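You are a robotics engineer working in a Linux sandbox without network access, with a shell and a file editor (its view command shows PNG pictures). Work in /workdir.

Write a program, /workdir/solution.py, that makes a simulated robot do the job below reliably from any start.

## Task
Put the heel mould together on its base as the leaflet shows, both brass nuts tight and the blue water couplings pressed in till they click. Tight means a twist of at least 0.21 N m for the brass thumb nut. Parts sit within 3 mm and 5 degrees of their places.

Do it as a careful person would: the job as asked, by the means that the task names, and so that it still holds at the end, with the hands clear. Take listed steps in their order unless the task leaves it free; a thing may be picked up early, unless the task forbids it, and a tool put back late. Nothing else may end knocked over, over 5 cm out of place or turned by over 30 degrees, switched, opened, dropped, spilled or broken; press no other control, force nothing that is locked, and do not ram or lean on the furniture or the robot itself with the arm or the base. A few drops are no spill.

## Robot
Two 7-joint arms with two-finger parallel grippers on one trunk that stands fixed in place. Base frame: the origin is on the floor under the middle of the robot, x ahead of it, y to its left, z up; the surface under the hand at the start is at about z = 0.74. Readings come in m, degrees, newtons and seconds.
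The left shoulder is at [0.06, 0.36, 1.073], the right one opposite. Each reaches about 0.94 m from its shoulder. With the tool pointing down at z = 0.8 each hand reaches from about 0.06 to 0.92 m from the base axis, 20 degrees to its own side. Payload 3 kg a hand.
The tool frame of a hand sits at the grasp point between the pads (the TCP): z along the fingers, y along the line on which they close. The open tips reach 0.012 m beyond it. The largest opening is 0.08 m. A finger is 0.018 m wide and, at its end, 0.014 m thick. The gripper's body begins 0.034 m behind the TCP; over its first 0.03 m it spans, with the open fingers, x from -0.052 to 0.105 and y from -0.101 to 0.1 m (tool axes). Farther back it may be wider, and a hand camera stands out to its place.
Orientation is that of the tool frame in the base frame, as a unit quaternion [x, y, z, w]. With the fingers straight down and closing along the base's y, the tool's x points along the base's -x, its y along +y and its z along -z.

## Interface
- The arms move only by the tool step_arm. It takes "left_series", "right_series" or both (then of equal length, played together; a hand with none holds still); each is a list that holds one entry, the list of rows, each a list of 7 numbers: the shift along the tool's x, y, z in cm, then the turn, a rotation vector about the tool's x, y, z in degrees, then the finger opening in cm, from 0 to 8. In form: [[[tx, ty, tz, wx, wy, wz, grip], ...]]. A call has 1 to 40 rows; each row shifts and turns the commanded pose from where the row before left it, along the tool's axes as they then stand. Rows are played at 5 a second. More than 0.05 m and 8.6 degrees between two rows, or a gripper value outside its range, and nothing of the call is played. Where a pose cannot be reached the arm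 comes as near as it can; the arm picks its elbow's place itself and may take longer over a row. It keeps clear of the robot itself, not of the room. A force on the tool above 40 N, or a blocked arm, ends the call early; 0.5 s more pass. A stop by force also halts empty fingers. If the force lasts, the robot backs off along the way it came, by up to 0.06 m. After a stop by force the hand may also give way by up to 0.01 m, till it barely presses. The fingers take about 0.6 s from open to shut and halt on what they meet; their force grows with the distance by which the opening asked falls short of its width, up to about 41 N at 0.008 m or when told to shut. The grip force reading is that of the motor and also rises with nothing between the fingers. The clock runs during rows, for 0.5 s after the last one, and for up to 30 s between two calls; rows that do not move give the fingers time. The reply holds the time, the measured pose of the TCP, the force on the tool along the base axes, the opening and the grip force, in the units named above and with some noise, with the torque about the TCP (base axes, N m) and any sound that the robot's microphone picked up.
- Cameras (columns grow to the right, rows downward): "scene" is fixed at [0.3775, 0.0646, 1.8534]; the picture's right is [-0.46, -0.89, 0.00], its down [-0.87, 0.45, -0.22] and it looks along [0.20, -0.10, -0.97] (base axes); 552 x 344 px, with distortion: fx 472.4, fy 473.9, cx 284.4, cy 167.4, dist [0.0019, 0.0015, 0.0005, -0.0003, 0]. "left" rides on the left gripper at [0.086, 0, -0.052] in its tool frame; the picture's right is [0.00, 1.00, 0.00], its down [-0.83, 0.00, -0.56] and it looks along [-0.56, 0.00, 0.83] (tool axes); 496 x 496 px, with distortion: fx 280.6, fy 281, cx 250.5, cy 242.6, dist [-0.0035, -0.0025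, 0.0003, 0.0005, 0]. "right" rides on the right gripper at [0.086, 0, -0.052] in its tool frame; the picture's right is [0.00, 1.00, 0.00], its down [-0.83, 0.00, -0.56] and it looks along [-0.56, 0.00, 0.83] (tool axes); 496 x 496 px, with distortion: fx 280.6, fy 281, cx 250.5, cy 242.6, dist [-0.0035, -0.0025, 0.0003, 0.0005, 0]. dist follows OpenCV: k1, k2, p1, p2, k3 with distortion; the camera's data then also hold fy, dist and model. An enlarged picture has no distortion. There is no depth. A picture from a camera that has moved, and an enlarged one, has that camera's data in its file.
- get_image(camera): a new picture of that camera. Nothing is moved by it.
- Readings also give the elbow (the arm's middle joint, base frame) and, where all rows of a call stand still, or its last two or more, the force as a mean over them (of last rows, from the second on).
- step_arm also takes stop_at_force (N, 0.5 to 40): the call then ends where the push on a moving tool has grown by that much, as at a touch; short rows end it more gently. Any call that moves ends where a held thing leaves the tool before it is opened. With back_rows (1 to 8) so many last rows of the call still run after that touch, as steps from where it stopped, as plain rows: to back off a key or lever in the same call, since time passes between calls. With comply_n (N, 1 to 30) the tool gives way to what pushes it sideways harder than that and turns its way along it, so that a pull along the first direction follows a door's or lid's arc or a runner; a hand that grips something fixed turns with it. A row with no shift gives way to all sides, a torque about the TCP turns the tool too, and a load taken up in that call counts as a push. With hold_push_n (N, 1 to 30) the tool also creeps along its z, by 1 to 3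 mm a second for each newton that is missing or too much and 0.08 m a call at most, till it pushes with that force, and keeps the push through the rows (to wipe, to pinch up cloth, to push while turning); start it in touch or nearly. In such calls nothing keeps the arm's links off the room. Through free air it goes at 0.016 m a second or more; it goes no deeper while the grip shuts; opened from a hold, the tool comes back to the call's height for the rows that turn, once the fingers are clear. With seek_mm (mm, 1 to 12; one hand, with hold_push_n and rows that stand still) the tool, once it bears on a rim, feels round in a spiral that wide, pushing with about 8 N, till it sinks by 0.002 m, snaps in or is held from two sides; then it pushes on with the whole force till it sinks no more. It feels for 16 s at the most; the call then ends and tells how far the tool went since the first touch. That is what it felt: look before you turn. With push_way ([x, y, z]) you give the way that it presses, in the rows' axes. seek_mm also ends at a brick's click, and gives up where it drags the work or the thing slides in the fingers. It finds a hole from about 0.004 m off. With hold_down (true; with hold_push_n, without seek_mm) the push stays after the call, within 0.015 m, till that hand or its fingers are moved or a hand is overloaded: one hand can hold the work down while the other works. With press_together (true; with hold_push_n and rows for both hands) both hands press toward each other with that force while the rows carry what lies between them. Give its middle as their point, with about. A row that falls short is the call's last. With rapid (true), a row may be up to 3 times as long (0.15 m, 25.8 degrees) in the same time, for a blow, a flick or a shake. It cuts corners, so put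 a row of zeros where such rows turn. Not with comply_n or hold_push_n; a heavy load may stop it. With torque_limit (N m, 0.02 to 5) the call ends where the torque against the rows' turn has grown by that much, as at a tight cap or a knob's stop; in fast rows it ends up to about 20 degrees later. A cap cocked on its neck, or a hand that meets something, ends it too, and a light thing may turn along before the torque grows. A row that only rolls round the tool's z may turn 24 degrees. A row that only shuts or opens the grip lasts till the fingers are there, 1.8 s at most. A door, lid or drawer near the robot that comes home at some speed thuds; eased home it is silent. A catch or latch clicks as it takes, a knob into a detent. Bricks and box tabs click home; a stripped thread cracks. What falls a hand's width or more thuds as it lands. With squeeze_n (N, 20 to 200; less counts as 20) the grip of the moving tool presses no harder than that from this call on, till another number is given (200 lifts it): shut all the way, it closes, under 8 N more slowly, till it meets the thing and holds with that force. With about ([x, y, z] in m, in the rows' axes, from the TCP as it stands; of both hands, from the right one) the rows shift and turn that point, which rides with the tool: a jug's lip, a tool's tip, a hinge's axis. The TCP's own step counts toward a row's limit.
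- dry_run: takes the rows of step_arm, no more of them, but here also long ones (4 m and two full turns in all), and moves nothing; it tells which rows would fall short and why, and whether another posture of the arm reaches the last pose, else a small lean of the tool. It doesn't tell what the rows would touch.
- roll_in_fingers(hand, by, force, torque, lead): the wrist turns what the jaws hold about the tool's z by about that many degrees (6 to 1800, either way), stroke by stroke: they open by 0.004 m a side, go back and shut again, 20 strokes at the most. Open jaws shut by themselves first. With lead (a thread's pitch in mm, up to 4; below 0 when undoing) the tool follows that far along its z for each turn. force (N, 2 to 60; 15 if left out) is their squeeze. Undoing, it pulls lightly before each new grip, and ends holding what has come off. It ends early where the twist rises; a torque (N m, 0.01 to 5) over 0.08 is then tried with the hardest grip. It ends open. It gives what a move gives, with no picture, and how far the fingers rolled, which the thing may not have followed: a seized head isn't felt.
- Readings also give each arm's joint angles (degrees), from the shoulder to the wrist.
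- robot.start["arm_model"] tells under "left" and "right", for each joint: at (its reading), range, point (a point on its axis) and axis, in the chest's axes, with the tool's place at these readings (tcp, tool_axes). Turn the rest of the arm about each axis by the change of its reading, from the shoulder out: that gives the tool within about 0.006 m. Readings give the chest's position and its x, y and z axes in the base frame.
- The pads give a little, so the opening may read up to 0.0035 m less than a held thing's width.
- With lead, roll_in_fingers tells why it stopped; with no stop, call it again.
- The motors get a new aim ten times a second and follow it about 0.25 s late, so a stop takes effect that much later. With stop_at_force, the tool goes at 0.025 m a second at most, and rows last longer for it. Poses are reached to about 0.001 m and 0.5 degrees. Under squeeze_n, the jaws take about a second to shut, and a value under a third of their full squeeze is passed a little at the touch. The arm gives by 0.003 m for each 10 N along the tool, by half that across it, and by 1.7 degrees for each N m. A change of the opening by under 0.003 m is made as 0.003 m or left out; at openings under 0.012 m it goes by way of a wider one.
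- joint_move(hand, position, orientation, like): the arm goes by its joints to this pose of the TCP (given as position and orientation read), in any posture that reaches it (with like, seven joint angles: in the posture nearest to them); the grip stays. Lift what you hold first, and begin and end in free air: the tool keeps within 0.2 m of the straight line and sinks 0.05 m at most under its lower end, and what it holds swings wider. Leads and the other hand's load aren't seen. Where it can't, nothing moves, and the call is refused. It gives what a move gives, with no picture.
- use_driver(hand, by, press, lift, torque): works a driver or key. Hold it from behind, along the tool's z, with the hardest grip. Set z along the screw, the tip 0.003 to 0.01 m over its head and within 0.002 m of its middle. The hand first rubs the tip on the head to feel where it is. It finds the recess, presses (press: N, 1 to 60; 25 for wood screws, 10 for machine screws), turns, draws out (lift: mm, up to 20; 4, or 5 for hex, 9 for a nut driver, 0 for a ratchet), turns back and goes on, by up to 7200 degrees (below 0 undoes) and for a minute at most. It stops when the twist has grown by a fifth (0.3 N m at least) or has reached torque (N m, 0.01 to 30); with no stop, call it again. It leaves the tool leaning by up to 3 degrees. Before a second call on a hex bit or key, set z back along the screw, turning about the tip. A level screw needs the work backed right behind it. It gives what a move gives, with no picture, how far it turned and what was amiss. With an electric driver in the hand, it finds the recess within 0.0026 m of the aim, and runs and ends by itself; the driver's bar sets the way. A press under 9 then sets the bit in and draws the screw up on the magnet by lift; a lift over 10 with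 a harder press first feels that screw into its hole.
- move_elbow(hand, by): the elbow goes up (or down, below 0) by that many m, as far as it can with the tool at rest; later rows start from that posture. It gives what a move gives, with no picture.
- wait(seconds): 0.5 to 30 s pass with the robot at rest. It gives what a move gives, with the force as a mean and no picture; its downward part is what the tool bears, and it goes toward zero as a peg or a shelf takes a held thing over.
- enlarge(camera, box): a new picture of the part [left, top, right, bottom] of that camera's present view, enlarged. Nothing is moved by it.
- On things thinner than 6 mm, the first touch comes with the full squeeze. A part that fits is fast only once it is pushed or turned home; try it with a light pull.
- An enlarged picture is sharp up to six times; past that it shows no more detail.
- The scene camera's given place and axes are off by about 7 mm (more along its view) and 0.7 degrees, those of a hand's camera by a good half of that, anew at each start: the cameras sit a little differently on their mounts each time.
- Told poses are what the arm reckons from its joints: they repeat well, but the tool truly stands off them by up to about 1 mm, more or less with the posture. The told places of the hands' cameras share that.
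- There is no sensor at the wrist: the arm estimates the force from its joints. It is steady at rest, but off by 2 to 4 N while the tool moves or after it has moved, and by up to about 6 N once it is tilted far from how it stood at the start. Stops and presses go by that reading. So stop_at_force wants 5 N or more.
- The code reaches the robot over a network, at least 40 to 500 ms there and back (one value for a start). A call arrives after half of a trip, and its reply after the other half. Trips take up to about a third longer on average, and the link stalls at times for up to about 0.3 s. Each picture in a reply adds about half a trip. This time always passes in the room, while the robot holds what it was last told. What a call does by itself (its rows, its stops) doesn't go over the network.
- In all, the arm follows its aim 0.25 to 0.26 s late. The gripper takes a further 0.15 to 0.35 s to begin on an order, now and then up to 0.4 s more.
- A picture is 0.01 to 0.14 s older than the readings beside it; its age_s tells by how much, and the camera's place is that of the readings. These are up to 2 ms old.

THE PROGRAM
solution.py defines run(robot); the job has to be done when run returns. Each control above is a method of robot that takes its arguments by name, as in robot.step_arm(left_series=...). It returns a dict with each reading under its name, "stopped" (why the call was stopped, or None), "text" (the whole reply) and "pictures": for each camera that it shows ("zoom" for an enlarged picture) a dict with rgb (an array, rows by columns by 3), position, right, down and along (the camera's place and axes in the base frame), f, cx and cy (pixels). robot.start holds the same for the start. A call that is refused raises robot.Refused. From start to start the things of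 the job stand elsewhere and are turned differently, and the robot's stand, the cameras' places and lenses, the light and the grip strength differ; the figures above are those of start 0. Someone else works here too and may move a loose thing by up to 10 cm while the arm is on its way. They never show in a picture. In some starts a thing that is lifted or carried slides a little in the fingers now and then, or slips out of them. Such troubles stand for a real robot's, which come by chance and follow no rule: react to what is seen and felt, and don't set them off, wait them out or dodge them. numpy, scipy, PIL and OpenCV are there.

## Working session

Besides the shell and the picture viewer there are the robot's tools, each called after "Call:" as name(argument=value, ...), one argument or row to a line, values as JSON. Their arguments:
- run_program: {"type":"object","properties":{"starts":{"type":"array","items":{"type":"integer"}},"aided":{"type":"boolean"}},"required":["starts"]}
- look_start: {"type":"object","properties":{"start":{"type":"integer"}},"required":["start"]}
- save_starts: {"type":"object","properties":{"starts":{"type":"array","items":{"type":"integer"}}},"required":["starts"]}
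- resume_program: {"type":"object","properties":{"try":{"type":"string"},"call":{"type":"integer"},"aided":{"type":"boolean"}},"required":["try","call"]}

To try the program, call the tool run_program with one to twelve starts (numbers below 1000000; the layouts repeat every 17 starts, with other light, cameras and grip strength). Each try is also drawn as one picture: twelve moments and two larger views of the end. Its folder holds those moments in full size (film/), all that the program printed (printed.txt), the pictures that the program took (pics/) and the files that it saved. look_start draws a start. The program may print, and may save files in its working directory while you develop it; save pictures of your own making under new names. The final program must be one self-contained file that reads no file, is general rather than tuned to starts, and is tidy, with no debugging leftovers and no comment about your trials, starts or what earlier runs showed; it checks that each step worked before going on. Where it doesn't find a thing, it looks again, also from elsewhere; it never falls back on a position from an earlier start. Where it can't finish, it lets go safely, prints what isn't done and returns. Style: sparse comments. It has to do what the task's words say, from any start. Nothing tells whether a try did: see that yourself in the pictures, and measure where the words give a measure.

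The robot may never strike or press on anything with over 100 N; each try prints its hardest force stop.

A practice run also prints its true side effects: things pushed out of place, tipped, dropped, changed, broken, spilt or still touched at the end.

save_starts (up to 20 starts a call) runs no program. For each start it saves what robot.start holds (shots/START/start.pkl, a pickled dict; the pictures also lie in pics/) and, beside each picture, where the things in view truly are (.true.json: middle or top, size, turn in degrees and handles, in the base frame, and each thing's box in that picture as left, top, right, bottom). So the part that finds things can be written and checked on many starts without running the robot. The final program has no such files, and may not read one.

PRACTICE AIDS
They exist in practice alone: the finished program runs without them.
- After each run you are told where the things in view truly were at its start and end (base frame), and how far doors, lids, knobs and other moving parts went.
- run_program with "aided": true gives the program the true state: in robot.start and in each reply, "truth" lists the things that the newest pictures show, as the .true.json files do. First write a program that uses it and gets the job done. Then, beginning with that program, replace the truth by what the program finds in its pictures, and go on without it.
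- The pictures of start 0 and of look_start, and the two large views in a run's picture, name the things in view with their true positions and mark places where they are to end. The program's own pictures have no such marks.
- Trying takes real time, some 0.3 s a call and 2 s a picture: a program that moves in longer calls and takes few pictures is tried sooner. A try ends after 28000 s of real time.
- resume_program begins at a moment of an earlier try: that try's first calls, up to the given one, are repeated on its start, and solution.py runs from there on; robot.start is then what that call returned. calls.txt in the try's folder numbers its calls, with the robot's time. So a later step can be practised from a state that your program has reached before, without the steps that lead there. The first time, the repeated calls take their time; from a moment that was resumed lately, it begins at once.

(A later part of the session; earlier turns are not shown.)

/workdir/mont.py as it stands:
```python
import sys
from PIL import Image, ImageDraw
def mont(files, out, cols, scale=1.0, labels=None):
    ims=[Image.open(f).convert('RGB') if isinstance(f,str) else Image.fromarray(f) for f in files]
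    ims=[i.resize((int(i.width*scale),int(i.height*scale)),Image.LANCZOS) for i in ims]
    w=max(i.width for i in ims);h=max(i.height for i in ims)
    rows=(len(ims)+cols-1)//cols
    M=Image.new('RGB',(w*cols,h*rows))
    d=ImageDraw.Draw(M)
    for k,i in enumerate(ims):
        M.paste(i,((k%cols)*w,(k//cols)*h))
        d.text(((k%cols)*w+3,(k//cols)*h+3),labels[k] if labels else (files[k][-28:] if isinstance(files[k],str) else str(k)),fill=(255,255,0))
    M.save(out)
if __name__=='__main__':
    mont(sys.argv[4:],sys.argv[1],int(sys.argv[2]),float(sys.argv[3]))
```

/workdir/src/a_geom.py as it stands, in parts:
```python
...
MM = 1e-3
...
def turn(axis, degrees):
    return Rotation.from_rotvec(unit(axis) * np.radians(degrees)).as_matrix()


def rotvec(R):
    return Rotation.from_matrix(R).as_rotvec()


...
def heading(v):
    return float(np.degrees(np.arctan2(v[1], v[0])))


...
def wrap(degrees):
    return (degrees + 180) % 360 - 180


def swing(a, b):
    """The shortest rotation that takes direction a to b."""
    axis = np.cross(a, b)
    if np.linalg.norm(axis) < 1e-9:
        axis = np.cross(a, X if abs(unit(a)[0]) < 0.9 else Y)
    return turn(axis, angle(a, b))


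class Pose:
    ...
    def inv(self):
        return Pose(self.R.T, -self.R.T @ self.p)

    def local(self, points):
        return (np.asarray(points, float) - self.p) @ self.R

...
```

```bash
cd /workdir && cat meas.py && cat m3.py && cat m4.py
```

```text
import sys,pickle,glob
exec(open('src/a_geom.py').read())
from mont import mont
STEPS=np.r_[0.5,1,1.7,2.6,np.arange(4,130,2.)]*MM
class V:
    def __init__(s,f):
        r=pickle.load(open(f,'rb')); p=r['pictures']['zoom']; s.name=f.split('/')[-1]; s.r=r
        s.rgb=p['rgb']; s.L=cv2.GaussianBlur(np.log(p['rgb'].astype(np.float32)+14),(0,0),1.0)
        s.told=Pose(Rotation.from_matrix(np.array([p['right'],p['down'],p['along']]).T).as_matrix(),p['position']); s.f=p['f']; s.c=np.array([p['cx'],p['cy']])
        s.cam=s.told
    def proj(s,P,cam=None):
        q=(cam or s.cam).local(P); return s.c+s.f*q[...,:2]/q[...,2:]
def visible(v,sh,T):
    eye=T.local(v.cam.p); P,Tn=sh.outline(eye)
    ray=P[:,None]+unit(eye-P)[:,None]*STEPS[None,:,None]
    ok=~sh.inside(ray,0.15*MM).any(1)
    u=v.proj(T(P)); t=v.proj(T(P+Tn*1e-4))-u
    ok&=(u>6).all(1)&(u<490).all(1)
    t=unit(t); return ok,u,np.c_[-t[:,1],t[:,0]],t
def match(v,sh,T,reach):
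    ok,u,n,t=visible(v,sh,T)
    i=np.flatnonzero(ok); u,n,t=u[i],n[i],t[i]
    if len(i)==0: return i,u,n,np.zeros(0)
    R=max(2,reach*v.f/np.linalg.norm(T.p-v.cam.p)); k=int(R)+2; s=np.arange(-k,k+1)
    pr=0
    for o in (-1.5,0,1.5):
        g=(u[:,None]+n[:,None]*s[None,:,None]+t[:,None]*o).astype(np.float32)
        pr=pr+cv2.remap(v.L,g[...,0],g[...,1],cv2.INTER_LINEAR,borderMode=cv2.BORDER_REPLICATE)/3
    g=np.linalg.norm(pr[:,2:]-pr[:,:-2],axis=2)/2; s=s[1:-1]
    pk=(g[:,1:-1]>=g[:,2:])&(g[:,1:-1]>g[:,:-2])
    sc=np.minimum(g[:,1:-1],0.1)*pk*np.exp(-0.5*(s[1:-1]/(0.7*R))**2)
    j=sc.argmax(1)+1; a=np.arange(len(i)); m,c,p=g[a,j-1],g[a,j],g[a,j+1]
    off=s[j]+np.clip(0.5*(m-p)/np.minimum(m-2*c+p,-1e-9),-.5,.5)
    w=np.clip((c-0.012)/0.04,0,1)*(sc.max(1)>0)
    return i,u+n*off[:,None],n,w
def draw(v,sh,T):
    ok,u,n,t=visible(v,sh,T); im=cv2.resize((255*(v.rgb/255.)**0.7).astype(np.uint8),None,fx=2,fy=2)
    for a,b in zip(u[ok],t[ok]):
        a=(a+.25)*2; cv2.line(im,tuple(((a-b*3)*16).astype(int)),tuple(((a+b*3)*16).astype(int)),(255,0,0),1,cv2.LINE_AA,4)
    return im[::-1,::-1].copy()
def camfix(d): return Pose(Rotation.from_rotvec(d[3:]).as_matrix(),d[:3])
def solve(views,groups,build,par,free,posef,x0,cam,reaches,fitcam=True,jit=0.4):
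    "groups: posture index per view"
    ng=max(groups)+1; nx=len(x0); nf=len(free)
    q=np.r_[x0,[par[k] for k in free],cam*1e3,np.zeros(3*ng)]
    def un(q):
        p=dict(par); p.update(zip(free,q[nx:nx+nf])); c=q[nx+nf:nx+nf+6]*1e-3 if fitcam else cam; J=q[nx+nf+6:].reshape(-1,3)*1e-3
        return build(p),posef(q[:nx]),[(v.told@camfix(c)).shifted(J[g]) for v,g in zip(views,groups)],p,c,J
    q0=q.copy()
    for reach in reaches:
        sh,T,cams,p,c,J=un(q); M=[]
        for v,cm in zip(views,cams): v.cam=cm; M.append(match(v,sh,T,reach*MM))
        def res(q):
            sh,T,cams,p,c,J=un(q); out=[]
            for v,cm,(i,m,n,w) in zip(views,cams,M):
                P,_=sh.outline(T.local(cm.p)); e=((v.proj(T(P[i]),cm)-m)*n).sum(1)*np.linalg.norm(T.p-cm.p)/v.f/MM
                s=max(0.1,reach/4); out.append(w*np.sign(e)*np.sqrt(np.log1p((e/s)**2))*0.5)
            return np.r_[np.concatenate(out),J.ravel()/MM/jit,(q-q0)[:nx+nf+6]*0.1]
        q=least_squares(res,q,max_nfev=6,diff_step=None).x
    sh,T,cams,p,c,J=un(q)
    for v,cm in zip(views,cams): v.cam=cm
    return sh,T,p,c,J,q[:nx]
flat=lambda x:Pose(turn(Z,x[3]),x[:3]*MM)
from meas import *
np.set_printoptions(suppress=True)
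_,cam,_=pickle.load(open('m2.pkl','rb'))
class D(dict): __getattr__=dict.__getitem__
def pin(p):
    p=D(p); return Shape().lathe([(7,0),(p.r,p.z0),(p.r,p.z1),(p.r2,p.h),(p.rt,p.h+.01),(p.rt,34.5),(1,36)],rings=(1,2,3),tubes=(1,4))
def seat(p):
    p=D(p); return Shape().lathe([(p.rb,0),(p.rs,p.zs),(p.rs,p.z0-.01),(p.r,p.z0),(p.r,p.z1),(p.r2,p.h)],rings=(0,3,4,5),tubes=(3,)).ring(p.ri,p.h).ring(p.rj,p.zj).bore([(5.8,0),(5.8,p.h-2),(7,p.h+.1)])
def sprue(p):
    p=D(p); return Shape().lathe([(4,0),(p.rs,p.zs),(p.rs,p.z0-.01),(p.r,p.z0),(p.r,p.z1),(p.r2,p.h)],rings=(1,3,4,5),tubes=(1,3)).ring(p.ri,p.h)
def nut(p):
    p=D(p); return Shape().lathe([(p.rs,0),(p.rs,p.z0-.01),(p.r,p.z0),(p.r,p.z1),(p.r2,p.h)],rings=(0,2,3,4),tubes=(0,2)).ring(p.ri,p.h)
def pillar(p):
    p=D(p); return Shape().lathe([(p.r,30),(p.r,p.z1),(p.r2,p.h)],rings=(2,),tubes=(0,))
def coup(p):
    p=D(p); return Shape().lathe([(p.r0,0),(p.rs,p.zs),(p.rs,p.z0-.01),(p.r,p.z0),(p.r,p.z1),(p.r2,p.z2),(p.rt,p.z2+.01),(p.rt,p.zt),(p.r3,p.h)],rings=(0,3,4,5,8),tubes=(1,3,6)).ring(p.rs,p.z0).ring(p.rt,p.z2)
def cav(p):
    p=D(p); s=Shape().box((-p.a,-p.b,0),(p.a,p.b,p.h)).bore([(p.rb,-1),(p.rb,p.zb),(5,p.zb+1),(6,20),(p.r,46),(p.r,60)],(p.a,0))
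    for z in (0,p.h):
        s.line((-p.a,-p.b,z),(-p.a,p.b,z),16)
        for k in (-1,1): s.line((-p.a,k*p.b,z),(p.a,k*p.b,z),12).line((p.a,k*p.b,z),(p.a,k*(p.r if z else p.rb),z),4)
    for k in (-1,1):
        for j in (-1,1): s.line((j*p.a,k*p.b,0),(j*p.a,k*p.b,p.h))
        s.line((p.a,k*p.rb,0),(p.a,k*p.rb,p.zb),5).line((p.a,k*p.r,p.zc),(p.a,k*p.r,p.h),5)
    return s.ring(p.r,p.h,(p.a+p.o,0),arc=(90,270)).ring(p.rb,p.zb,(p.a+p.o,0),arc=(90,270),n=10)
def lock(p):
    p=D(p); s=Shape().box((-p.a,-p.b,0),(p.a,p.b,p.h)).frame(p.a,p.b,p.h,(6,16))
    for k in (-1,1):
        for j in (-1,1): s.line((j*p.a,k*p.b,10),(j*p.a,k*p.b,p.h))
    return s
def plate(p):
    p=D(p); s=Shape().box((-26,-p.b,0),(26,p.b,p.h)).frame(p.a,p.b,p.h,(12,70)).frame(p.a,p.b,0,(12,70))
    for k in (-1,1):
        s.ring(p.r1,p.h,(0,k*p.y1)).ring(p.r3,p.h,(0,k*p.y3)).ring(p.r4,p.h,(0,k*p.y4)).lathe([(p.r2,p.h),(p.r2,p.h2)],(0,k*p.y2),rings=(0,1),tubes=(0,)).ring(p.ri,p.h2,(0,k*p.y2)).ring(p.rj,p.h2-1.2,(0,k*p.y2)).bore([(4,5),(4,14),(5.5,16.1)],(0,k*p.y2))
    return s
lying=lambda x:Pose(turn(Z,x[3])@turn(Y,90),x[:3]*MM)@Pose(p=(0,0,-0.0175))
up=lambda x:Pose(turn(Z,x[2]),np.r_[x[:2],740]*MM)
J={'pin':(pin,dict(r=8,z0=1,z1=23,r2=7,h=24,rt=2),[530,297,0]),
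'seat':(seat,dict(rb=19,rs=21,zs=2,z0=5,r=24,z1=15.5,r2=23,h=16.5,ri=7,rj=6,zj=15.5),[526,-121,0]),
'sprue':(sprue,dict(rs=5,zs=1,z0=20,r=11,z1=32,r2=10,h=33,ri=3),[545,106,0]),
'nut':(nut,dict(rs=8,z0=7,r=14.7,z1=18,r2=13.5,h=19,ri=5),[418,125,0]),
'pillar':(pillar,dict(r=7,z1=97,r2=5,h=100),[762,305,0]),
'coup':(coup,dict(r0=3,rs=4,zs=1.5,z0=11,r=8,z1=26,r2=6.5,z2=28,rt=4,zt=32,r3=3,h=34),[508,162,748,54]),
'cav':(cav,dict(a=14.5,b=27,h=52,r=21.5,rb=8.5,zb=10,zc=46,o=0),[442,255,-45+180]),
'lock':(lock,dict(a=7,b=27,h=42),[701,85,149]),
'plate':(plate,dict(a=26,b=143,h=12,r1=5.5,y1=32.4,y2=64,r2=8,h2=16,ri=5,rj=4,y3=96.5,r3=7.5,y4=128,r4=5),[778,11,3])}
ims=[]
for n in sys.argv[1:]:
    b,par,x0=J[n]; fs=sorted(glob.glob(f'runs/009_start0/{n}*_?.pkl'))+glob.glob(f'runs/004_start0/{n}.pkl')
    if n=='lock': fs=[f'runs/009_start0/{k}.pkl' for k in ('b0_2','b2_2','b6_2','b8_2','lock_2')]+fs[-1:]
    if n=='plate': fs=[f for f in fs if 'A_2' not in f]+[f'runs/009_start0/b2_{k}.pkl' for k in (0,1)]
    vs=[V(f) for f in fs]; gr=list(range(len(vs))); pf=lying if n=='coup' else up
    sh,T,p,c,Jt,x=solve(vs,gr,b,par,[],pf,np.array(x0,float),cam,[2.5,2,1.5],False,0.5)
    sh,T,p,c,Jt,x=solve(vs,gr,b,par,list(par),pf,x,cam,[1.2,1,0.8,0.6,0.4],False,0.5)
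    print(n,x.round(2),{k:round(float(v),2) for k,v in p.items()},(Jt*1e3).round(1).tolist())
    for v in (vs[0],vs[2]):
        ims.append(draw(v,sh,T)[150:850,150:850] if n not in('plate','cav','lock','pillar') else cv2.resize(draw(v,sh,T),(700,700),interpolation=cv2.INTER_AREA))
mont(ims,'v/a.png',4,0.62)
from meas import *
np.set_printoptions(suppress=True)
_,cam,x=pickle.load(open('m2.pkl','rb')); x[2]-=2
class D(dict): __getattr__=dict.__getitem__
def base(p):
    p=D(p); s=Shape()
    s.box((-45,-150,0),(45,150,20)).frame(45,150,20,(16,60))
    for k in (-1,1):
        s.lathe([(12,20),(12,32.5)],(0,k*96),rings=(1,),tubes=(0,)).ring(8.05,32.5,(0,k*96)).ring(p.ub,p.uz,(0,k*96)).bore([(7.2,5),(7.2,31.5),(8,32.6)],(0,k*96))
        s.lathe([(9,20),(9,83.6),(p.tr,83.61),(p.tr,110),(3,111.6)],(0,k*128),rings=(1,4),tubes=(0,2))
        s.ring(8.25,20,(0,k*32.4)).ring(8.25,p.hz,(0,k*32.4)).bore([(8.25,0),(8.25,20.1)],(0,k*32.4))
        a,b=sorted((k*p.xi,k*p.xo)); s.box((a,-p.yo,20),(b,p.yo,p.zc))
        a,b=sorted((k*p.xit,k*p.xot)); s.box((a,-p.yo+1,20),(b,p.yo-1,p.zt))
        for xx,z in ((p.xi,20),(p.xi,p.zc),(p.xit,p.zt),(p.xot,p.zt),(p.xo,p.zc),(p.xo,20)): s.line((k*xx,-72,z),(k*xx,72,z),20)
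        a,b=sorted((k*p.yi,k*p.yo)); s.box((-p.xi,a,20),(p.xi,b,p.zc))
        for yy,z in ((p.yi,20),(p.yi,p.zc),(p.yit,p.zt),(p.yot,p.zt),(p.yo,p.zc),(p.d,20),(p.d,p.zc),(p.dt,p.zt)): s.line((-24,k*yy,z),(24,k*yy,z),10)
    s.box((-p.xi,-p.d,20),(p.xi,p.d,p.zc))
    return s
par=dict(ub=7.2,uz=31.5,tr=4,hz=5.5,xi=27.5,xo=35.5,xit=29,xot=34.5,zc=28.5,zt=30,yo=83,yi=76.5,yit=78,yot=82,d=3,dt=1.5)
fs=sorted(glob.glob('runs/009_start0/b?_?.pkl')); vs=[V(f) for f in fs]; gr=[int(f[-7]) for f in fs]
sh,T,p,c,J,x=solve(vs,gr,base,par,[],flat,x,cam,[.8],False,jit=0.5)
sh,T,p,c,J,x=solve(vs,gr,base,p,list(par),flat,x,c,[1,.8,0.6,0.5,.4],False,jit=0.5)
print(x.round(2),{k:round(float(v),2) for k,v in p.items()})
mont([draw(vs[i],sh,T) for i in (4,20,25,6)],'v/a.png',2,0.8)
```

View /workdir/start0/pics/000_scene.png

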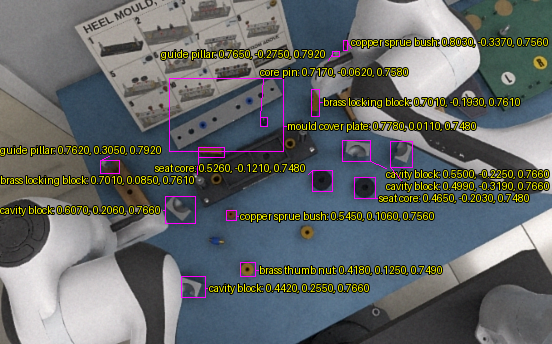

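```bash
cd /workdir && ls runs runs/008_start0 runs/004_start0 v shots/0 shots/0/pics; cat mont.py rot.py; python3 -c "
import pickle
s=pickle.load(open('shots/0/start.pkl','rb'))
print(s.keys()); print(s['arm_model']); print(s['text'][:1500])
"; cat shots/0/pics/000_scene.true.json | head -c 1200
```

```text
runs:
002_start1
003_start0
004_start0
005_start0
005_start1
005_start2
005_start3
005_start4
005_start5
005_start6
005_start7
005_start8
006_start10
006_start11
006_start12
006_start13
006_start14
006_start15
006_start16
006_start9
008_start0
009_start0

runs/004_start0:
base0.pkl
base0.png
base10.pkl
base10.png
base11.pkl
base11.png
base12.pkl
base12.png
base13.pkl
base13.png
base2.pkl
base2.png
base30.pkl
base30.png
base31.pkl
base31.png
base32.pkl
base32.png
base33.pkl
base33.png
calls.txt
cav.pkl
cav.png
cav2.pkl
cav2.png
coup.pkl
coup.png
film
film.png
leaf00.png
leaf01.png
leaf02.png
leaf03.png
leaf10.png
leaf11.png
leaf12.png
leaf13.png
leaf20.png
leaf21.png
leaf22.png
leaf23.png
lock.pkl
lock.png
nut.pkl
nut.png
pics
pillar.pkl
pillar.png
pin.pkl
pin.png
printed.txt
seat.pkl
seat.png
solution.py
sprue.pkl
sprue.png

runs/008_start0:
calls.txt
film
film.png
fing0.pkl
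fing0.png
fing1.pkl
fing1.png
fing2.pkl
fing2.png
fing3.pkl
fing3.png
fing4.pkl
fing4.png
hand0.pkl
hand0.png
hand1.pkl
hand1.png
hand2.pkl
hand2.png
hand3.pkl
hand3.png
hand4.pkl
hand4.png
leafside.pkl
leafside.png
leaftop.pkl
leaftop.png
leaftop2.pkl
leaftop2.png
own0.pkl
own0.png
own1.pkl
own1.png
own2.pkl
own2.png
own3.pkl
own3.png
own4.pkl
own4.png
pics
printed.txt
solution.py

shots/0:
pics
start.pkl

shots/0/pics:
000_left.json
000_left.png
000_left.true.json
000_right.json
000_right.png
000_right.true.json
000_scene.json
000_scene.png
000_scene.true.json

v:
a.png
b.png
c.png
s0.png
s1.png
s2.png
import sys
from PIL import Image, ImageDraw
def mont(files, out, cols, scale=1.0, labels=None):
    ims=[Image.open(f).convert('RGB') if isinstance(f,str) else Image.fromarray(f) for f in files]
    ims=[i.resize((int(i.width*scale),int(i.height*scale)),Image.LANCZOS) for i in ims]
    w=max(i.width for i in ims);h=max(i.height for i in ims)
    rows=(len(ims)+cols-1)//cols
    M=Image.new('RGB',(w*cols,h*rows))
    d=ImageDraw.Draw(M)
    for k,i in enumerate(ims):
        M.paste(i,((k%cols)*w,(k//cols)*h))
        d.text(((k%cols)*w+3,(k//cols)*h+3),labels[k] if labels else (files[k][-28:] if isinstance(files[k],str) else str(k)),fill=(255,255,0))
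    M.save(out)
if __name__=='__main__':
    mont(sys.argv[4:],sys.argv[1],int(sys.argv[2]),float(sys.argv[3]))
import sys,numpy as np
from PIL import Image
from mont import mont
fs=sys.argv[4:]
mont([np.array(Image.open(f).convert('RGB'))[::-1,::-1].copy() for f in fs],sys.argv[1],int(sys.argv[2]),float(sys.argv[3]),[f.split('/')[-1] for f in fs])
dict_keys(['stopped', 'text', 'clock', 'left_position', 'left_orientation', 'left_ft_force', 'left_moment', 'left_gripper_width', 'left_gripper_force', 'left_joint angles', 'left_elbow', 'right_position', 'right_orientation', 'right_ft_force', 'right_moment', 'right_gripper_width', 'right_gripper_force', 'right_joint angles', 'right_elbow', 'chest position', 'chest axes', 'pictures', 'arm_model'])
{'left': {'at': [2.92, -13.58, 6.16, 130.75, 1.67, 62.83, 8.2], 'range': [[-164.0, 164.0], [-99.0, 99.0], [-164.0, 164.0], [6.0, 174.0], [-164.0, 164.0], [-33.0, 179.0], [-209.0, 119.0]], 'point': [[0.06, 0.36, 0.0], [0.06, 0.36, 0.0], [-0.0141, 0.3638, 0.3072], [0.0651, 0.3509, 0.3264], [0.4401, 0.2947, 0.224], [0.4401, 0.2947, 0.224], [0.527, 0.2822, 0.1169]], 'axis': [[0.0, 0.0, -1.0], [0.0509, 0.9987, 0.0], [0.2344, -0.012, -0.9721], [0.1549, 0.9876, 0.0252], [-0.8801, 0.1263, 0.4578], [0.1417, 0.9899, -0.0007], [0.0014, 0.0005, 1.0]], 'slides': [False, False, False, False, False, False, False], 'tcp': [0.5269, 0.2821, 0.0169], 'tool_axes': [[-1.0, -0.001, 0.0014], [-0.001, 1.0, -0.0005], [-0.0014, -0.0005, -1.0]]}, 'right': {'at': [9.47, 4.2, 4.68, 113.64, -0.38, 62.23, 14.33], 'range': [[-164.0, 164.0], [-99.0, 99.0], [-164.0, 164.0], [6.0, 174.0], [-164.0, 164.0], [-33.0, 179.0], [-209.0, 119.0]], 'point': [[0.06, -0.36, 0.0], [0.06, -0.36, 0.0], [0.0828, -0.3562, 0.3152], [0.1626, -0.3361, 0.3091], [0.5291, -0.2431, 0.2029],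 [0.5291, -0.2431, 0.2029], [0.6143, -0.2213, 0.0958]], 'axis': [[0.0, 0.0, 1.0], [-0.1646, 0.9864, 0.0], [0.0722, 0.012, 0.9973], [-0.2442, 0.9697, 0.006], [0.8569, 0.2187, -0.4667], [-0.2473, 0.969, 0.0001], [-0.001, -0.0002, -1.0]], 'slides': [False, False, False, False, False, False, False], 'tcp': [0.6142, -0.2214, -0.0042], 'tool_axes': [[-1.0, 0.0002, 0.001], [0.0002, 1.0, -0.0002], [-0.001, -0.0002, -1.0]]}}
clock: 0.0
left_position: [0.5269, 0.2822, 1.0898]
left_orientation: [-0.001, 1.0, 0.0, -0.001]
left_ft_force: [0.0, 0.0, 0.0]
left_moment: [0.0, 0.0, 0.0]
left_gripper_width: 0.08
left_gripper_force: 0.0
left_joint angles: [2.9, -13.6, 6.2, 130.8, 1.7, 62.8, 8.2]
left_elbow: [0.065, 0.3511, 1.399]
right_position: [0.6144, -0.2214, 1.0689]
right_orientation: [0.0, 1.0, 0.0, -0.001]
right_ft_force: [0.0, 0.0, 0.0]
right_moment: [0.0, 0.0, 0.0]
right_gripper_width: 0.08
right_gripper_force: 0.1
right_joint angles: [9.5, 4.2, 4.7, 113.6, -0.4, 62.2, 14.3]
right_elbow: [0.163, -0.336, 1.3821]
chest position: [0.0001, 0.0, 1.0729]
chest axes: [[1.0, 0.0, 0.0], [0.0, 1.0, 0.0], [0.0, 0.0, 1.0]]
{"time_s": 0.0, "things": [{"name": "mould cover plate", "centre": [0.778, 0.011, 0.748], "size": [0.286, 0.052, 0.016], "yaw": -87.0, "tilt": 0, "foot_top_z": [0.74, 0.756], "box": [169, 78, 283, 151]}, {"name": "core pin", "centre": [0.53, 0.297, 0.758], "size": [0.016, 0.016, 0.036], "yaw": -72.0, "tilt": 0, "foot_top_z": [0.74, 0.776]}, {"name": "cavity block", "centre": [0.442, 0.255, 0.766], "size": [0.029, 0.054, 0.052], "yaw": -45.0, "tilt": 0, "foot_top_z": [0.74, 0.792], "box": [181, 276, 205, 297]}, {"name": "cavity block", "centre": [0.607, 0.206, 0.766], "size": [0.029, 0.054, 0.052], "yaw": 114.0, "tilt": 0, "foot_top_z": [0.74, 0.792], "box": [165, 196, 195, 223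]}, {"name": "brass locking block", "centre": [0.701, 0.085, 0.761], "size": [0.014, 0.054, 0.042], "yaw": 149.0, "tilt": 0, "foot_top_z": [0.74, 0.782], "box": [198, 147, 224, 157]}, {"name": "seat core", "centre": [0.526, -0.121, 0.748], "size": [0.048, 0.048, 0.016], "yaw": -84.0, "tilt": 0, "foot_top_z": [0.74, 0.757], "box": [312, 170, 332, 191]}, {"name": "guide pillar", "centre": [0.762, 0.305, 0.792], "size": [0.014, 0.014, 0.096], "yaw": -80.0, "tilt": 0, "foot_top_z": [0.744, 0.84], "box": [100, 160,
```

```bash
cd /workdir && python3 mont.py v/a.png 4 0.75 runs/004_start0/leaf{0,1,2}{0,1,2,3}.png; python3 -c "
import pickle
s,R=pickle.load(open('runs/005_start0/survey.pkl','rb'))
print(len(R)); 
from mont import mont
ims=[]
for r in R:
    for k,p in r['pictures'].items(): print(k,p['position'],p['along'],[x for x in p if x!='rgb']); ims.append(p['rgb'][::-1,::-1].copy())
mont(ims,'v/b.png',4,0.75)
"
```

```text
12
left [0.5484 0.1808 1.1606] [-0.0021  0.0017 -1.    ] ['position', 'right', 'down', 'along', 'f', 'cx', 'cy', 'fy', 'dist', 'model', 'age_s']
zoom [0.5484 0.181  1.1606] [-0.0016  0.0011 -1.    ] ['position', 'right', 'down', 'along', 'f', 'cx', 'cy', 'age_s']
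zoom [0.5483 0.1811 1.1606] [-0.0012  0.001  -1.    ] ['position', 'right', 'down', 'along', 'f', 'cx', 'cy', 'age_s']
left [0.6396 0.1802 1.1604] [ 0.0038 -0.     -1.    ] ['position', 'right', 'down', 'along', 'f', 'cx', 'cy', 'fy', 'dist', 'model', 'age_s']
zoom [0.6396 0.1802 1.1602] [ 3.2e-03  1.0e-04 -1.0e+00] ['position', 'right', 'down', 'along', 'f', 'cx', 'cy', 'age_s']
zoom [0.6396 0.1802 1.1602] [ 3.1e-03  1.0e-04 -1.0e+00] ['position', 'right', 'down', 'along', 'f', 'cx', 'cy', 'age_s']
right [ 0.5479 -0.1598  1.1602] [ 2.5e-03 -2.0e-04 -1.0e+00] ['position', 'right', 'down', 'along', 'f', 'cx', 'cy', 'fy', 'dist', 'model', 'age_s']
zoom [ 0.5479 -0.1597  1.1603] [ 2.7e-03 -2.0e-04 -1.0e+00] ['position', 'right', 'down', 'along', 'f', 'cx', 'cy', 'age_s']
zoom [ 0.5479 -0.1597  1.1603] [ 2.6e-03 -2.0e-04 -1.0e+00] ['position', 'right', 'down', 'along', 'f', 'cx', 'cy', 'age_s']
right [ 0.6361 -0.1583  1.1599] [ 0.0027  0.     -1.    ] ['position', 'right', 'down', 'along', 'f', 'cx', 'cy', 'fy', 'dist', 'model', 'age_s']
zoom [ 0.6361 -0.1584  1.1599] [ 2.7e-03  1.0e-04 -1.0e+00] ['position', 'right', 'down', 'along', 'f', 'cx', 'cy', 'age_s']
zoom [ 0.6361 -0.1584  1.1598] [ 2.6e-03  1.0e-04 -1.0e+00] ['position', 'right', 'down', 'along', 'f', 'cx', 'cy', 'age_s']
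```

View /workdir/v/a.png

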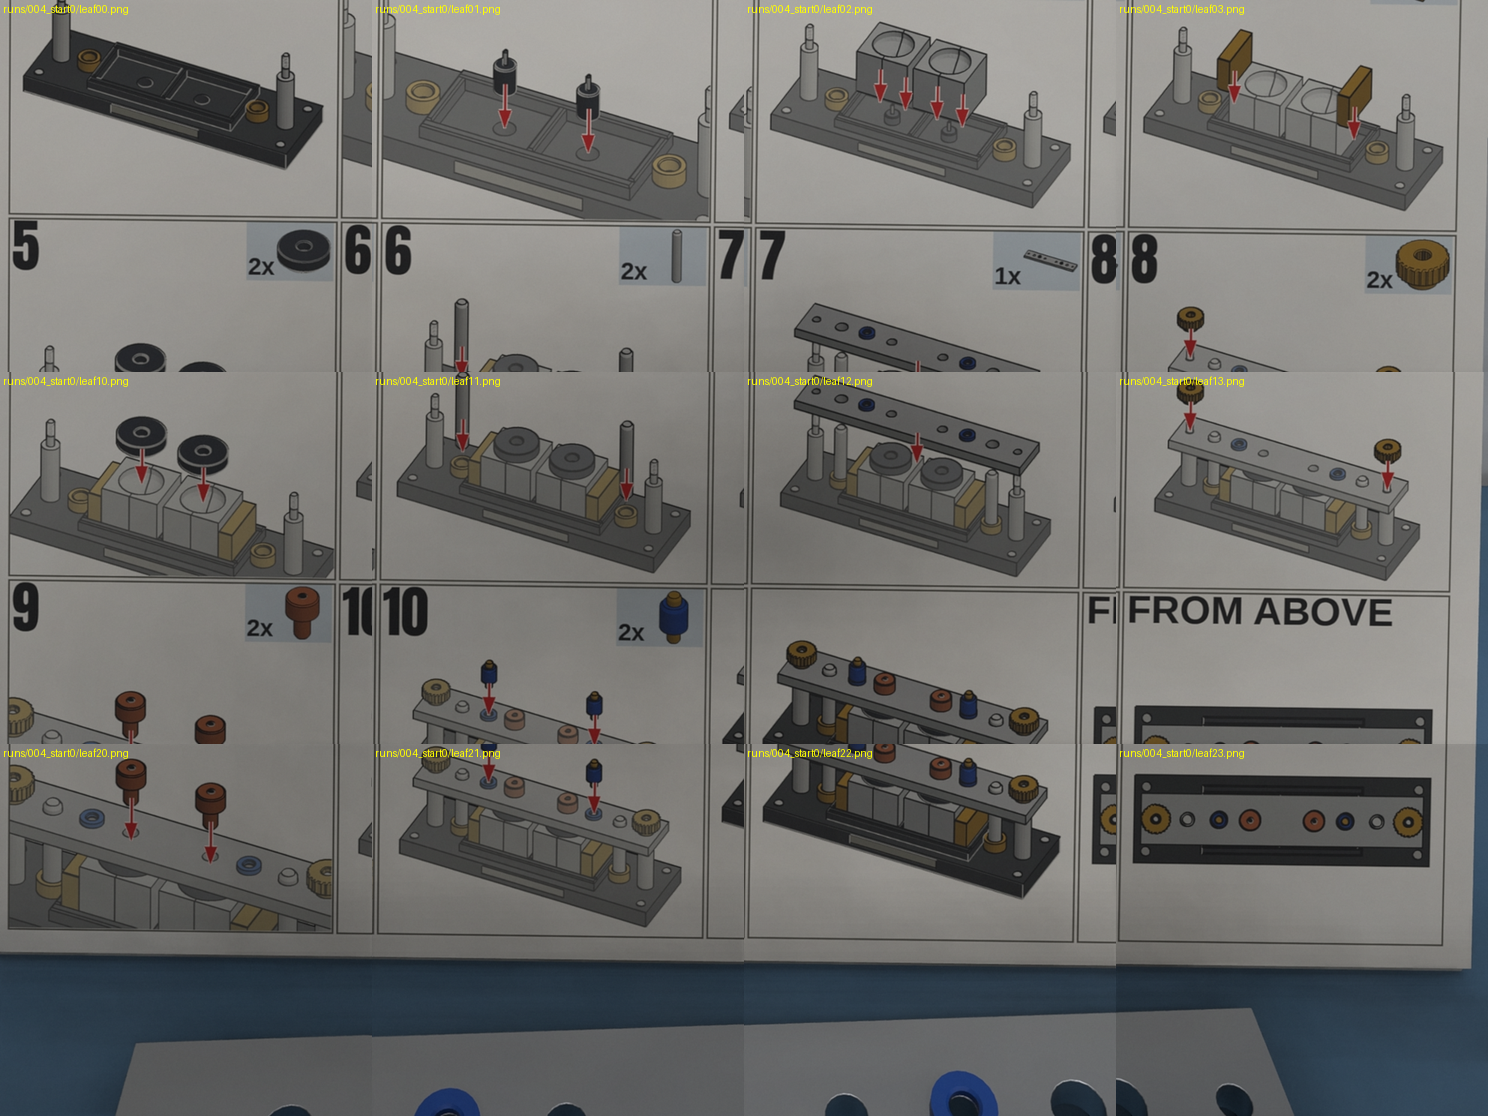

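View /workdir/v/b.png

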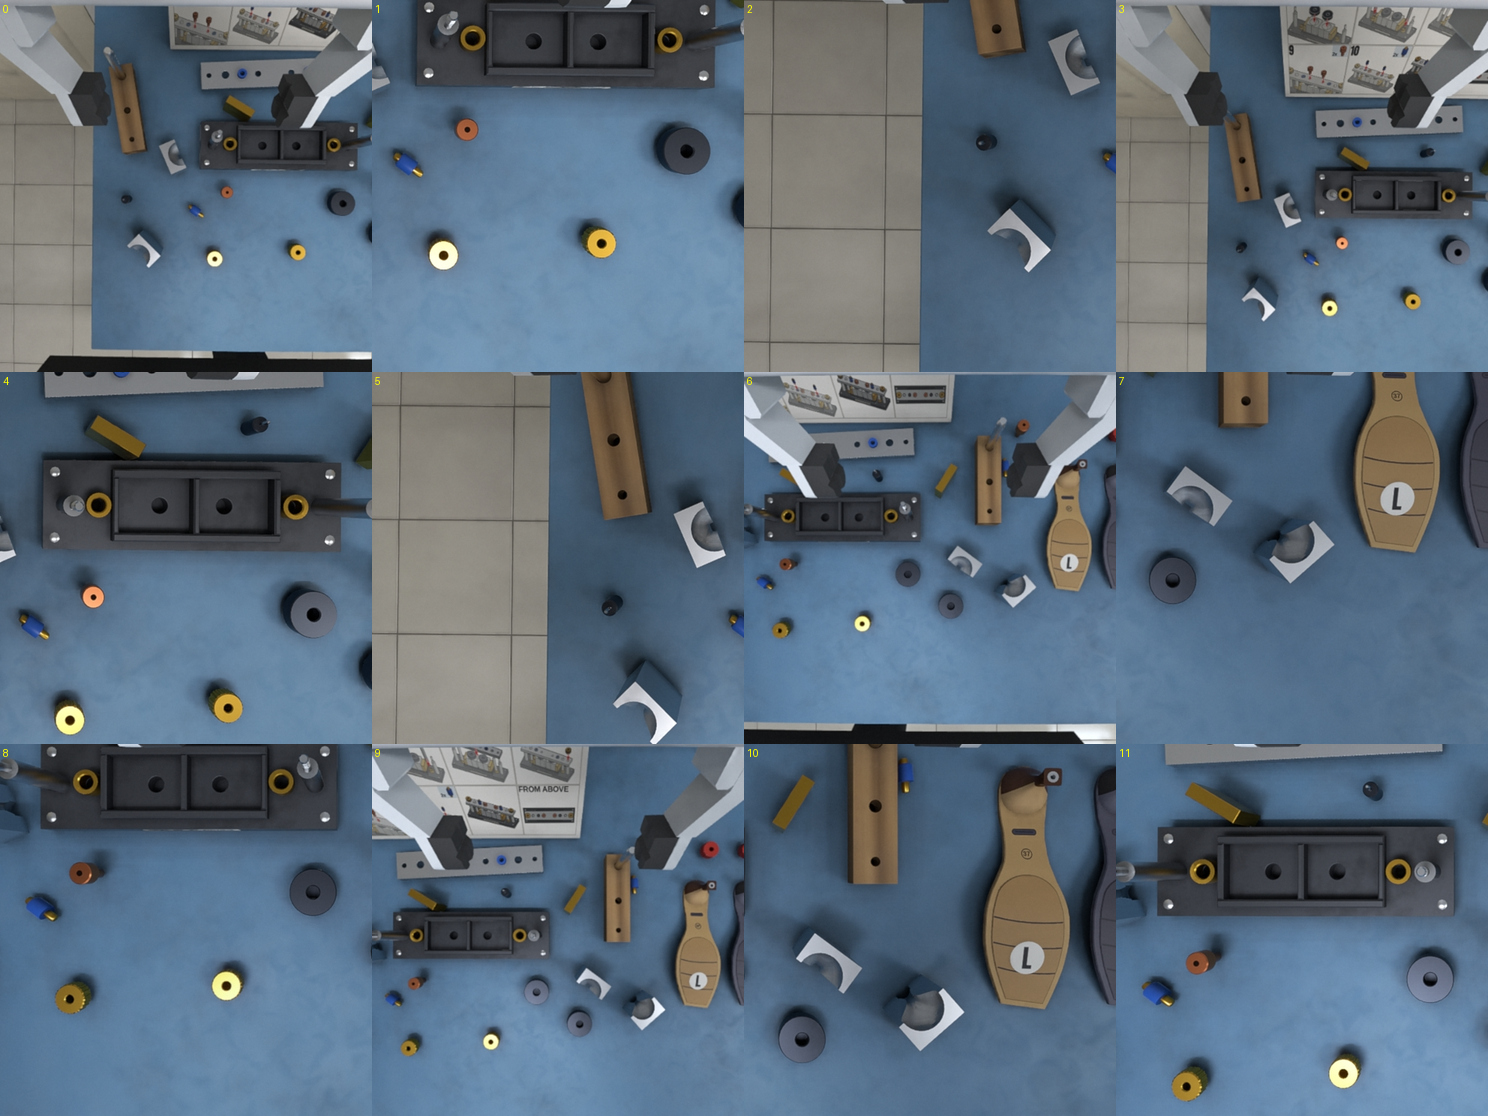

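```bash
cd /workdir
python3 mont.py v/a.png 3 0.8 runs/008_start0/hand{0,1,2,3,4}.png runs/008_start0/fing1.png
```

```text
(no output)
```

View /workdir/v/a.png

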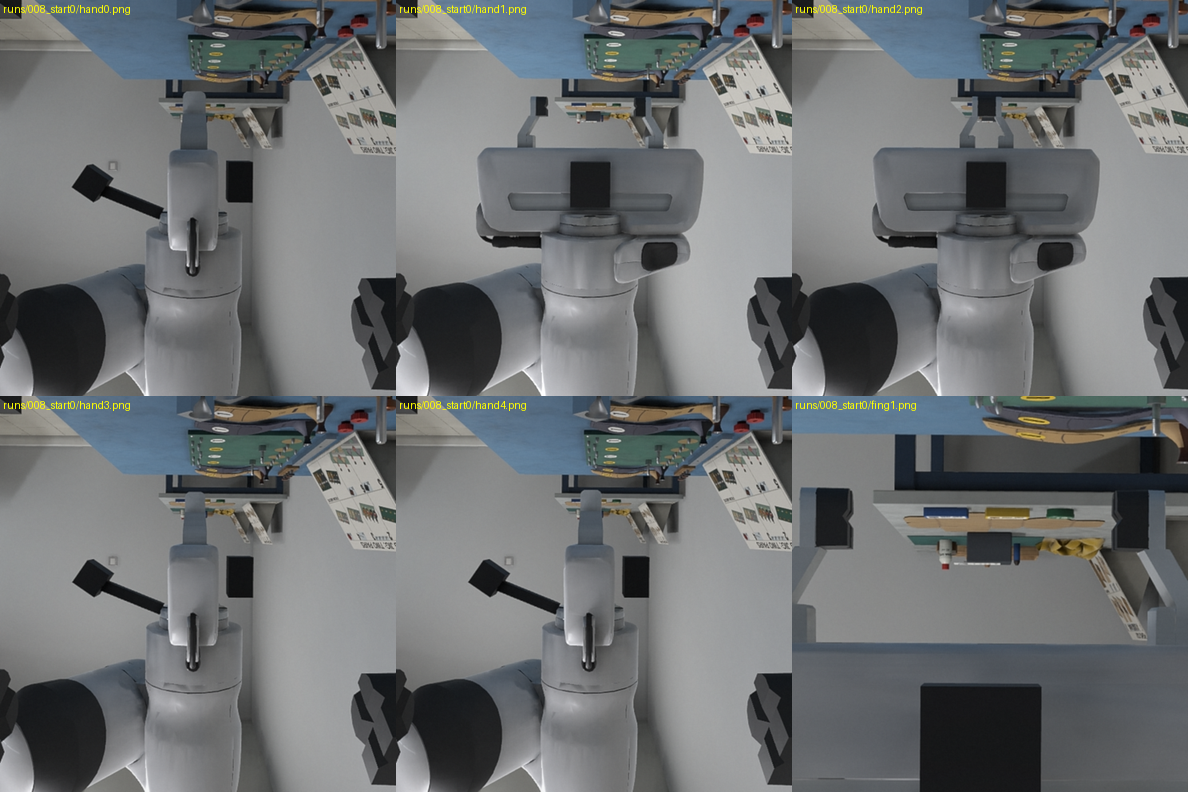

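```bash
cd /workdir && cat > src/b_arm.py <<'E'


DOWN = np.diag([-1.0, 1.0, -1.0])
OPEN = 0.08


class Trouble(Exception):
    """A step did not go as planned."""


def attitude(yaw, lean=0.0):
    """Fingers down, the camera toward the robot at yaw 0; a lean over 0 lifts the camera's side."""
    return turn(Z, yaw) @ turn(Y, lean) @ DOWN


class Arm:
    def __init__(self, robot, state, side):
        self.robot, self.state, self.side = robot, state, side
        model = state['arm_model'][side]
        self.shoulder = np.add(state['chest position'], model['point'][0])
        sense = -np.sign(np.dot(model['axis'][6], model['tool_axes'][2]))
        self.rolls = np.sort(sense * np.array(model['range'][6]))
        self.grip = OPEN

    def read(self, name):
        return np.array(self.state[f'{self.side}_{name}'], float)

    @property
    def pose(self):
        return Pose(Rotation.from_quat(self.read('orientation')).as_matrix(), self.read('position'))

    def call(self, control, **arguments):
        reply = getattr(self.robot, control)(**arguments)
        self.state.update(reply)
        return reply

    def split(self, pose):
        """The tool's tilt and its yaw, counted the way round that the last joint allows."""
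        tilt = swing(-Z, pose.R[:, 2])
        middle = heading(pose.p - self.shoulder) + self.rolls.mean()
        return rotvec(tilt), middle + wrap(heading(-tilt.T @ pose.R[:, 0]) - middle)

    def between(self, a, b, step=0.04, bend=8.0):
        (tilt_a, yaw_a), (tilt_b, yaw_b) = self.split(a), self.split(b)
        turning = np.hypot(yaw_b - yaw_a, np.degrees(np.linalg.norm(tilt_b - tilt_a)))
        n = int(np.ceil(max(np.linalg.norm(b.p - a.p) / step, turning / bend, 1)))
        return [Pose(Rotation.from_rotvec(tilt_a + t * (tilt_b - tilt_a)).as_matrix() @ attitude(yaw_a + t * (yaw_b - yaw_a)),
                     a.p + t * (b.p - a.p)) for t in np.arange(1, n + 1) / n]

    def rows(self, stops, step=0.04, bend=8.0):
        rows, at = [], self.pose
        for stop in stops:
            for pose in self.between(at, stop, step, bend):
                move, at = at.inv() @ pose, pose
                rows.append([*(move.p * 100), *np.degrees(rotvec(move.R)), self.grip * 100])
        return np.array(rows).tolist()

    def play(self, rows, **options):
        for i in range(0, len(rows), 40):
            reply = self.call('step_arm', **{self.side + '_series': [rows[i:i + 40]]}, **options)
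            if reply['stopped']:
                break
        return reply

    def go(self, *stops, step=0.04, **options):
        return self.play(self.rows(stops, step), **options)

    def stay(self, n=2, **options):
        return self.play([[0.0] * 6 + [self.grip * 100]] * n, **options)
E
cat > e2.py <<'E'

def run(robot):
    st=dict(robot.start); A=Arm(robot,st,'left'); B=Arm(robot,st,'right')
    B.go(Pose(attitude(-30),(0.45,-0.55,1.1)))
    tip=np.array([.6345,.1331,.8516]); R=attitude(0)
    A.go(Pose(R,(0.6,0.13,0.95)))
    first=True
    for x,y in [(110,0),(104,0),(98,0),(92,0),(86,0),(80,0),(74,0),(66,0),(50,0),(34,0),(26,0),(20,0),(0,0),(-20,0),(-26,0),(-32,0),(-50,0),(-55,0),(-58,0),(92,12),(92,17),(92,21),(-40,18),(-40,23),(0,90),(0,98),(0,103),(0,107),(0,-98),(0,-103),(0,-107),(18,98)]:
        p=tip-R@np.array([x,y,0])*MM
        A.go(Pose(R,p-Z*.022))
        r=A.go(Pose(R,p-Z*.068),step=0.002,stop_at_force=5)
        print(x,y,'z',round((A.pose.p[2]-tip[2])*1e3,1),A.read('ft_force'),bool(r['stopped']))
        if first and r['stopped']: print(r['text']); first=False
        A.go(Pose(R,p-Z*.022))
    A.go(Pose(R,(0.7,0.0,0.95)))
    A.grip=0.0
    R=attitude(0,-30)
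    A.go(Pose(R,(0.82,0.0,0.85)))
    A.go(Pose(R,(0.86,0.0,0.825)))
    r=A.go(Pose(R,(0.88,0.0,0.80)),step=0.002,stop_at_force=5)
    print('leaflet',A.pose.p,A.read('ft_force'),r['stopped'])
    A.go(Pose(R,(0.80,0.0,0.9)))
E
cat src/a_geom.py src/b_arm.py e2.py > solution.py
```

```text
(no output)
```

Call:
run_program(
  starts=[0],
)

```text
start 0: the program ran to its end; ended at 200 s after 103 calls; force stops 6, the hardest at 62 N; side effects: none; picture: runs/010_start0/film.png
truly, at the start (base frame, m): mould cover plate middle [0.778, 0.011, 0.748], turned -87.0 degrees; core pin middle [0.53, 0.297, 0.758], turned -72.0 degrees; cavity block middle [0.442, 0.255, 0.766], turned -45.0 degrees; cavity block middle [0.607, 0.206, 0.766], turned 114.0 degrees; brass locking block middle [0.701, 0.085, 0.761], turned 149.0 degrees; seat core middle [0.526, -0.121, 0.748], turned -84.0 degrees; guide pillar middle [0.762, 0.305, 0.792], turned -80.0 degrees; copper sprue bush middle [0.545, 0.106, 0.756], turned 67.0 degrees; core pin middle [0.717, -0.062, 0.758], turned -55.0 degrees; cavity block middle [0.55, -0.225, 0.766], turned -36.0 degrees; cavity block middle [0.499, -0.319, 0.766], turned -139.0 degrees; brass locking block middle [0.701, -0.193, 0.761], turned 58.0 degrees; seat core middle [0.465, -0.203, 0.748], turned 34.0 degrees; guide pillar middle [0.765, -0.275, 0.792], turned -90.0 degrees; copper sprue bush middle [0.803, -0.337, 0.756], turned 126.0 degrees; brass thumb nut middle [0.418, 0.125, 0.749], turned -39.0 degrees
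truly, at the end (base frame, m): mould cover plate middle [0.778, 0.011, 0.748], turned -87.0 degrees; core pin middle [0.53, 0.297, 0.758], turned -72.0 degrees; cavity block middle [0.442, 0.255, 0.766], turned -45.0 degrees; cavity block middle [0.607, 0.206, 0.766], turned 114.0 degrees; brass locking block middle [0.701, 0.085, 0.761], turned 149.0 degrees; seat core middle [0.526, -0.121, 0.748], turned -84.0 degrees; guide pillar middle [0.762, 0.305, 0.792], turned -80.0 degrees; copper sprue bush middle [0.545, 0.106, 0.756], turned 67.0 degrees; core pin middle [0.717, -0.062, 0.758], turned -55.0 degrees; cavity block middle [0.55, -0.225, 0.766], turned -36.0 degrees; cavity block middle [0.499, -0.319, 0.766], turned -139.0 degrees; brass locking block middle [0.701, -0.193, 0.761], turned 58.0 degrees; seat core middle [0.465, -0.203, 0.748], turned 34.0 degrees; guide pillar middle [0.765, -0.275, 0.792], turned -90.0 degrees; copper sprue bush middle [0.803, -0.337, 0.756], turned 126.0 degrees; brass thumb nut middle [0.418, 0.125, 0.749], turned -39.0 degrees
110 0 z -66.2 [ 2.1 -1.8  0.1] False
104 0 z -59.2 [-0.1 -0.6 -0.3] True
clock: 18.9
left_position: [0.7393, 0.1333, 0.7924]
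left_orientation: [-0.001, 1.0, -0.002, -0.004]
left_ft_force: [-0.1, -0.6, -0.3]
left_moment: [0.31, -0.25, 0.17]
left_gripper_width: 0.08
left_gripper_force: 0.0
left_joint angles: [11.8, 51.1, 8.2, 83.5, -8.5, 46.3, 22.9]
left_elbow: [0.348, 0.2878, 1.2081]
right_position: [0.4495, -0.5499, 1.0999]
right_orientation: [0.258, 0.966, 0.002, 0.001]
right_ft_force: [2.2, 0.5, -0.7]
right_moment: [0.0, 0.3, 0.04]
right_gripper_width: 0.08
right_gripper_force: 0.1
right_joint angles: [-10.3, -21.9, -14.4, 136.6, -5.7, 64.6, 8.6]
right_elbow: [0.0129, -0.3721, 1.3958]
left joints allow a turn about the tool's z of: [250.0, -120.0]
chest position: [0.0001, 0.0, 1.0729]
chest axes: [[1.0, 0.0, 0.0], [0.0, 1.0, 0.0], [0.0, 0.0, 1.0]]
stopped in row 21 (left hand): the force on the tool changed by as much as was asked; the commanded pose now lies on the row's line, as far along as the tool got
98 0 z -50.2 [-0.3 -1.3 -1.3] True
92 0 z -50.4 [-0.3 -2.3 -1.1] True
86 0 z -35.9 [-1.2 -1.5  0.3] True
80 0 z -57.3 [-0.1 -0.7 -0.3] True
74 0 z -33.8 [-2.2 -2.5  0.4] True
66 0 z -57.3 [ 0.4 -0.7 -1.2] True
50 0 z -57.6 [ 2.2 -2.3 -0.8] True
34 0 z -56.2 [ 0.8 -0.2  0. ] True
26 0 z -66.0 [-0.5 -1.2 -1.3] True
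20 0 z -37.3 [ 0.1 -1.6  0.5] True
0 0 z -34.8 [-0.1 -0.4 -0.6] True
-20 0 z -38.3 [ 0.8 -2.2 -0.9] True
-26 0 z -61.7 [-0.6 -1.4  1.4] True
-32 0 z -45.8 [-2.6 -2.9 -0.6] True
-50 0 z -32.6 [-0.2 -2.8 -1.2] True
-55 0 z -45.6 [-1.3 -3.5  0.8] True
-58 0 z -47.5 [-1.5 -2.9  0.1] True
92 12 z -49.6 [-0.5 -2.1  1.5] True
92 17 z -68.0 [ 1.  -1.   0.2] False
92 21 z -67.2 [-0.5 -2.1  1.1] False
-40 18 z -45.7 [-0.2  0.2 -0.4] True
-40 23 z -67.2 [-2.8 -1.5  0.9] True
0 90 z -35.5 [-1.7 -1.4  1. ] True
0 98 z -37.6 [-0.6 -1.4 -0.4] True
0 103 z -44.5 [-1.  -1.9 -1. ] True
0 107 z -68.7 [-0.1 -2.8 -0.1] False
0 -98 z -16.6 [ 0.  -5.9 -0.4] True
0 -103 z -9.8 [-2.  -9.4 -1.6] True
0 -107 z -5.5 [-1.2 -9.2 -0.7] True
18 98 z -39.2 [-0.2 -2.5  0.6] True
leaflet [8.608e-01 2.000e-04 8.246e-01] [-0.8 -1.  -2.7] stopped in row 3 (left hand): the force on the tool changed by as much as was asked; the commanded pose now lies on the row's line, as far along as the tool got
```

```bash
cd /workdir && cat > t1.py <<'E'
exec(open('src/a_geom.py').read())
import pickle
from mont import mont
ims=[]
for n in ('hand0','hand2','fing1'):
    r=pickle.load(open(f'runs/008_start0/{n}.pkl','rb')); (k,p),=r['pictures'].items()
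    cam=Pose(np.array([p['right'],p['down'],p['along']]).T,p['position'])
    side=max(('left','right'),key=lambda s:np.linalg.norm(np.array(r[s+'_position'])-cam.p))
    T=Pose(Rotation.from_quat(r[side+'_orientation']).as_matrix(),r[side+'_position'])
    print(n,k,side,T.local(cam.p).round(3),r[side+'_gripper_width'])
    im=cv2.resize(p['rgb'],None,fx=2,fy=2,interpolation=cv2.INTER_CUBIC)
    def box(lo,hi,F=Pose()):
        C=np.array(list(itertools.product(*zip(lo,hi))))*MM
        q=cam.local(T(F(C))); u=(np.array([p['cx'],p['cy']])+p['f']*q[:,:2]/q[:,2:]+.25)*2
        cv2.polylines(im,[cv2.convexHull(u.astype(np.int32))],True,(255,0,0),1)
    w=r[side+'_gripper_width']*500
    box((-22.5,-103,-100),(22.5,103,-34)); box((-52,-18,-83),(-27,18,-44))
    box((-13,-13,-25),(13,13,0),Pose(turn(Y,-34.2),(.086,0,-.052)))
    for s in (-1,1):
        box((-9,s*w,-9),(9,s*(w+14),12)); box((-10,s*(w+8),-20),(10,s*(w+20),-9)); box((-11,s*(w+12),-34),(11,s*(w+26),-20))
    ims.append(im[:700,100:950])
mont(ims,'v/a.png',2,0.9)
E
python3 t1.py
```

```text
Traceback (most recent call last):
  File "/workdir/t1.py", line 8, in <module>
    side=max(('left','right'),key=lambda s:np.linalg.norm(np.array(r[s+'_position'])-cam.p))
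  File "/workdir/t1.py", line 8, in <lambda>
    side=max(('left','right'),key=lambda s:np.linalg.norm(np.array(r[s+'_position'])-cam.p))
                                                                   ~^^^^^^^^^^^^^^^
KeyError: 'left_position'
```

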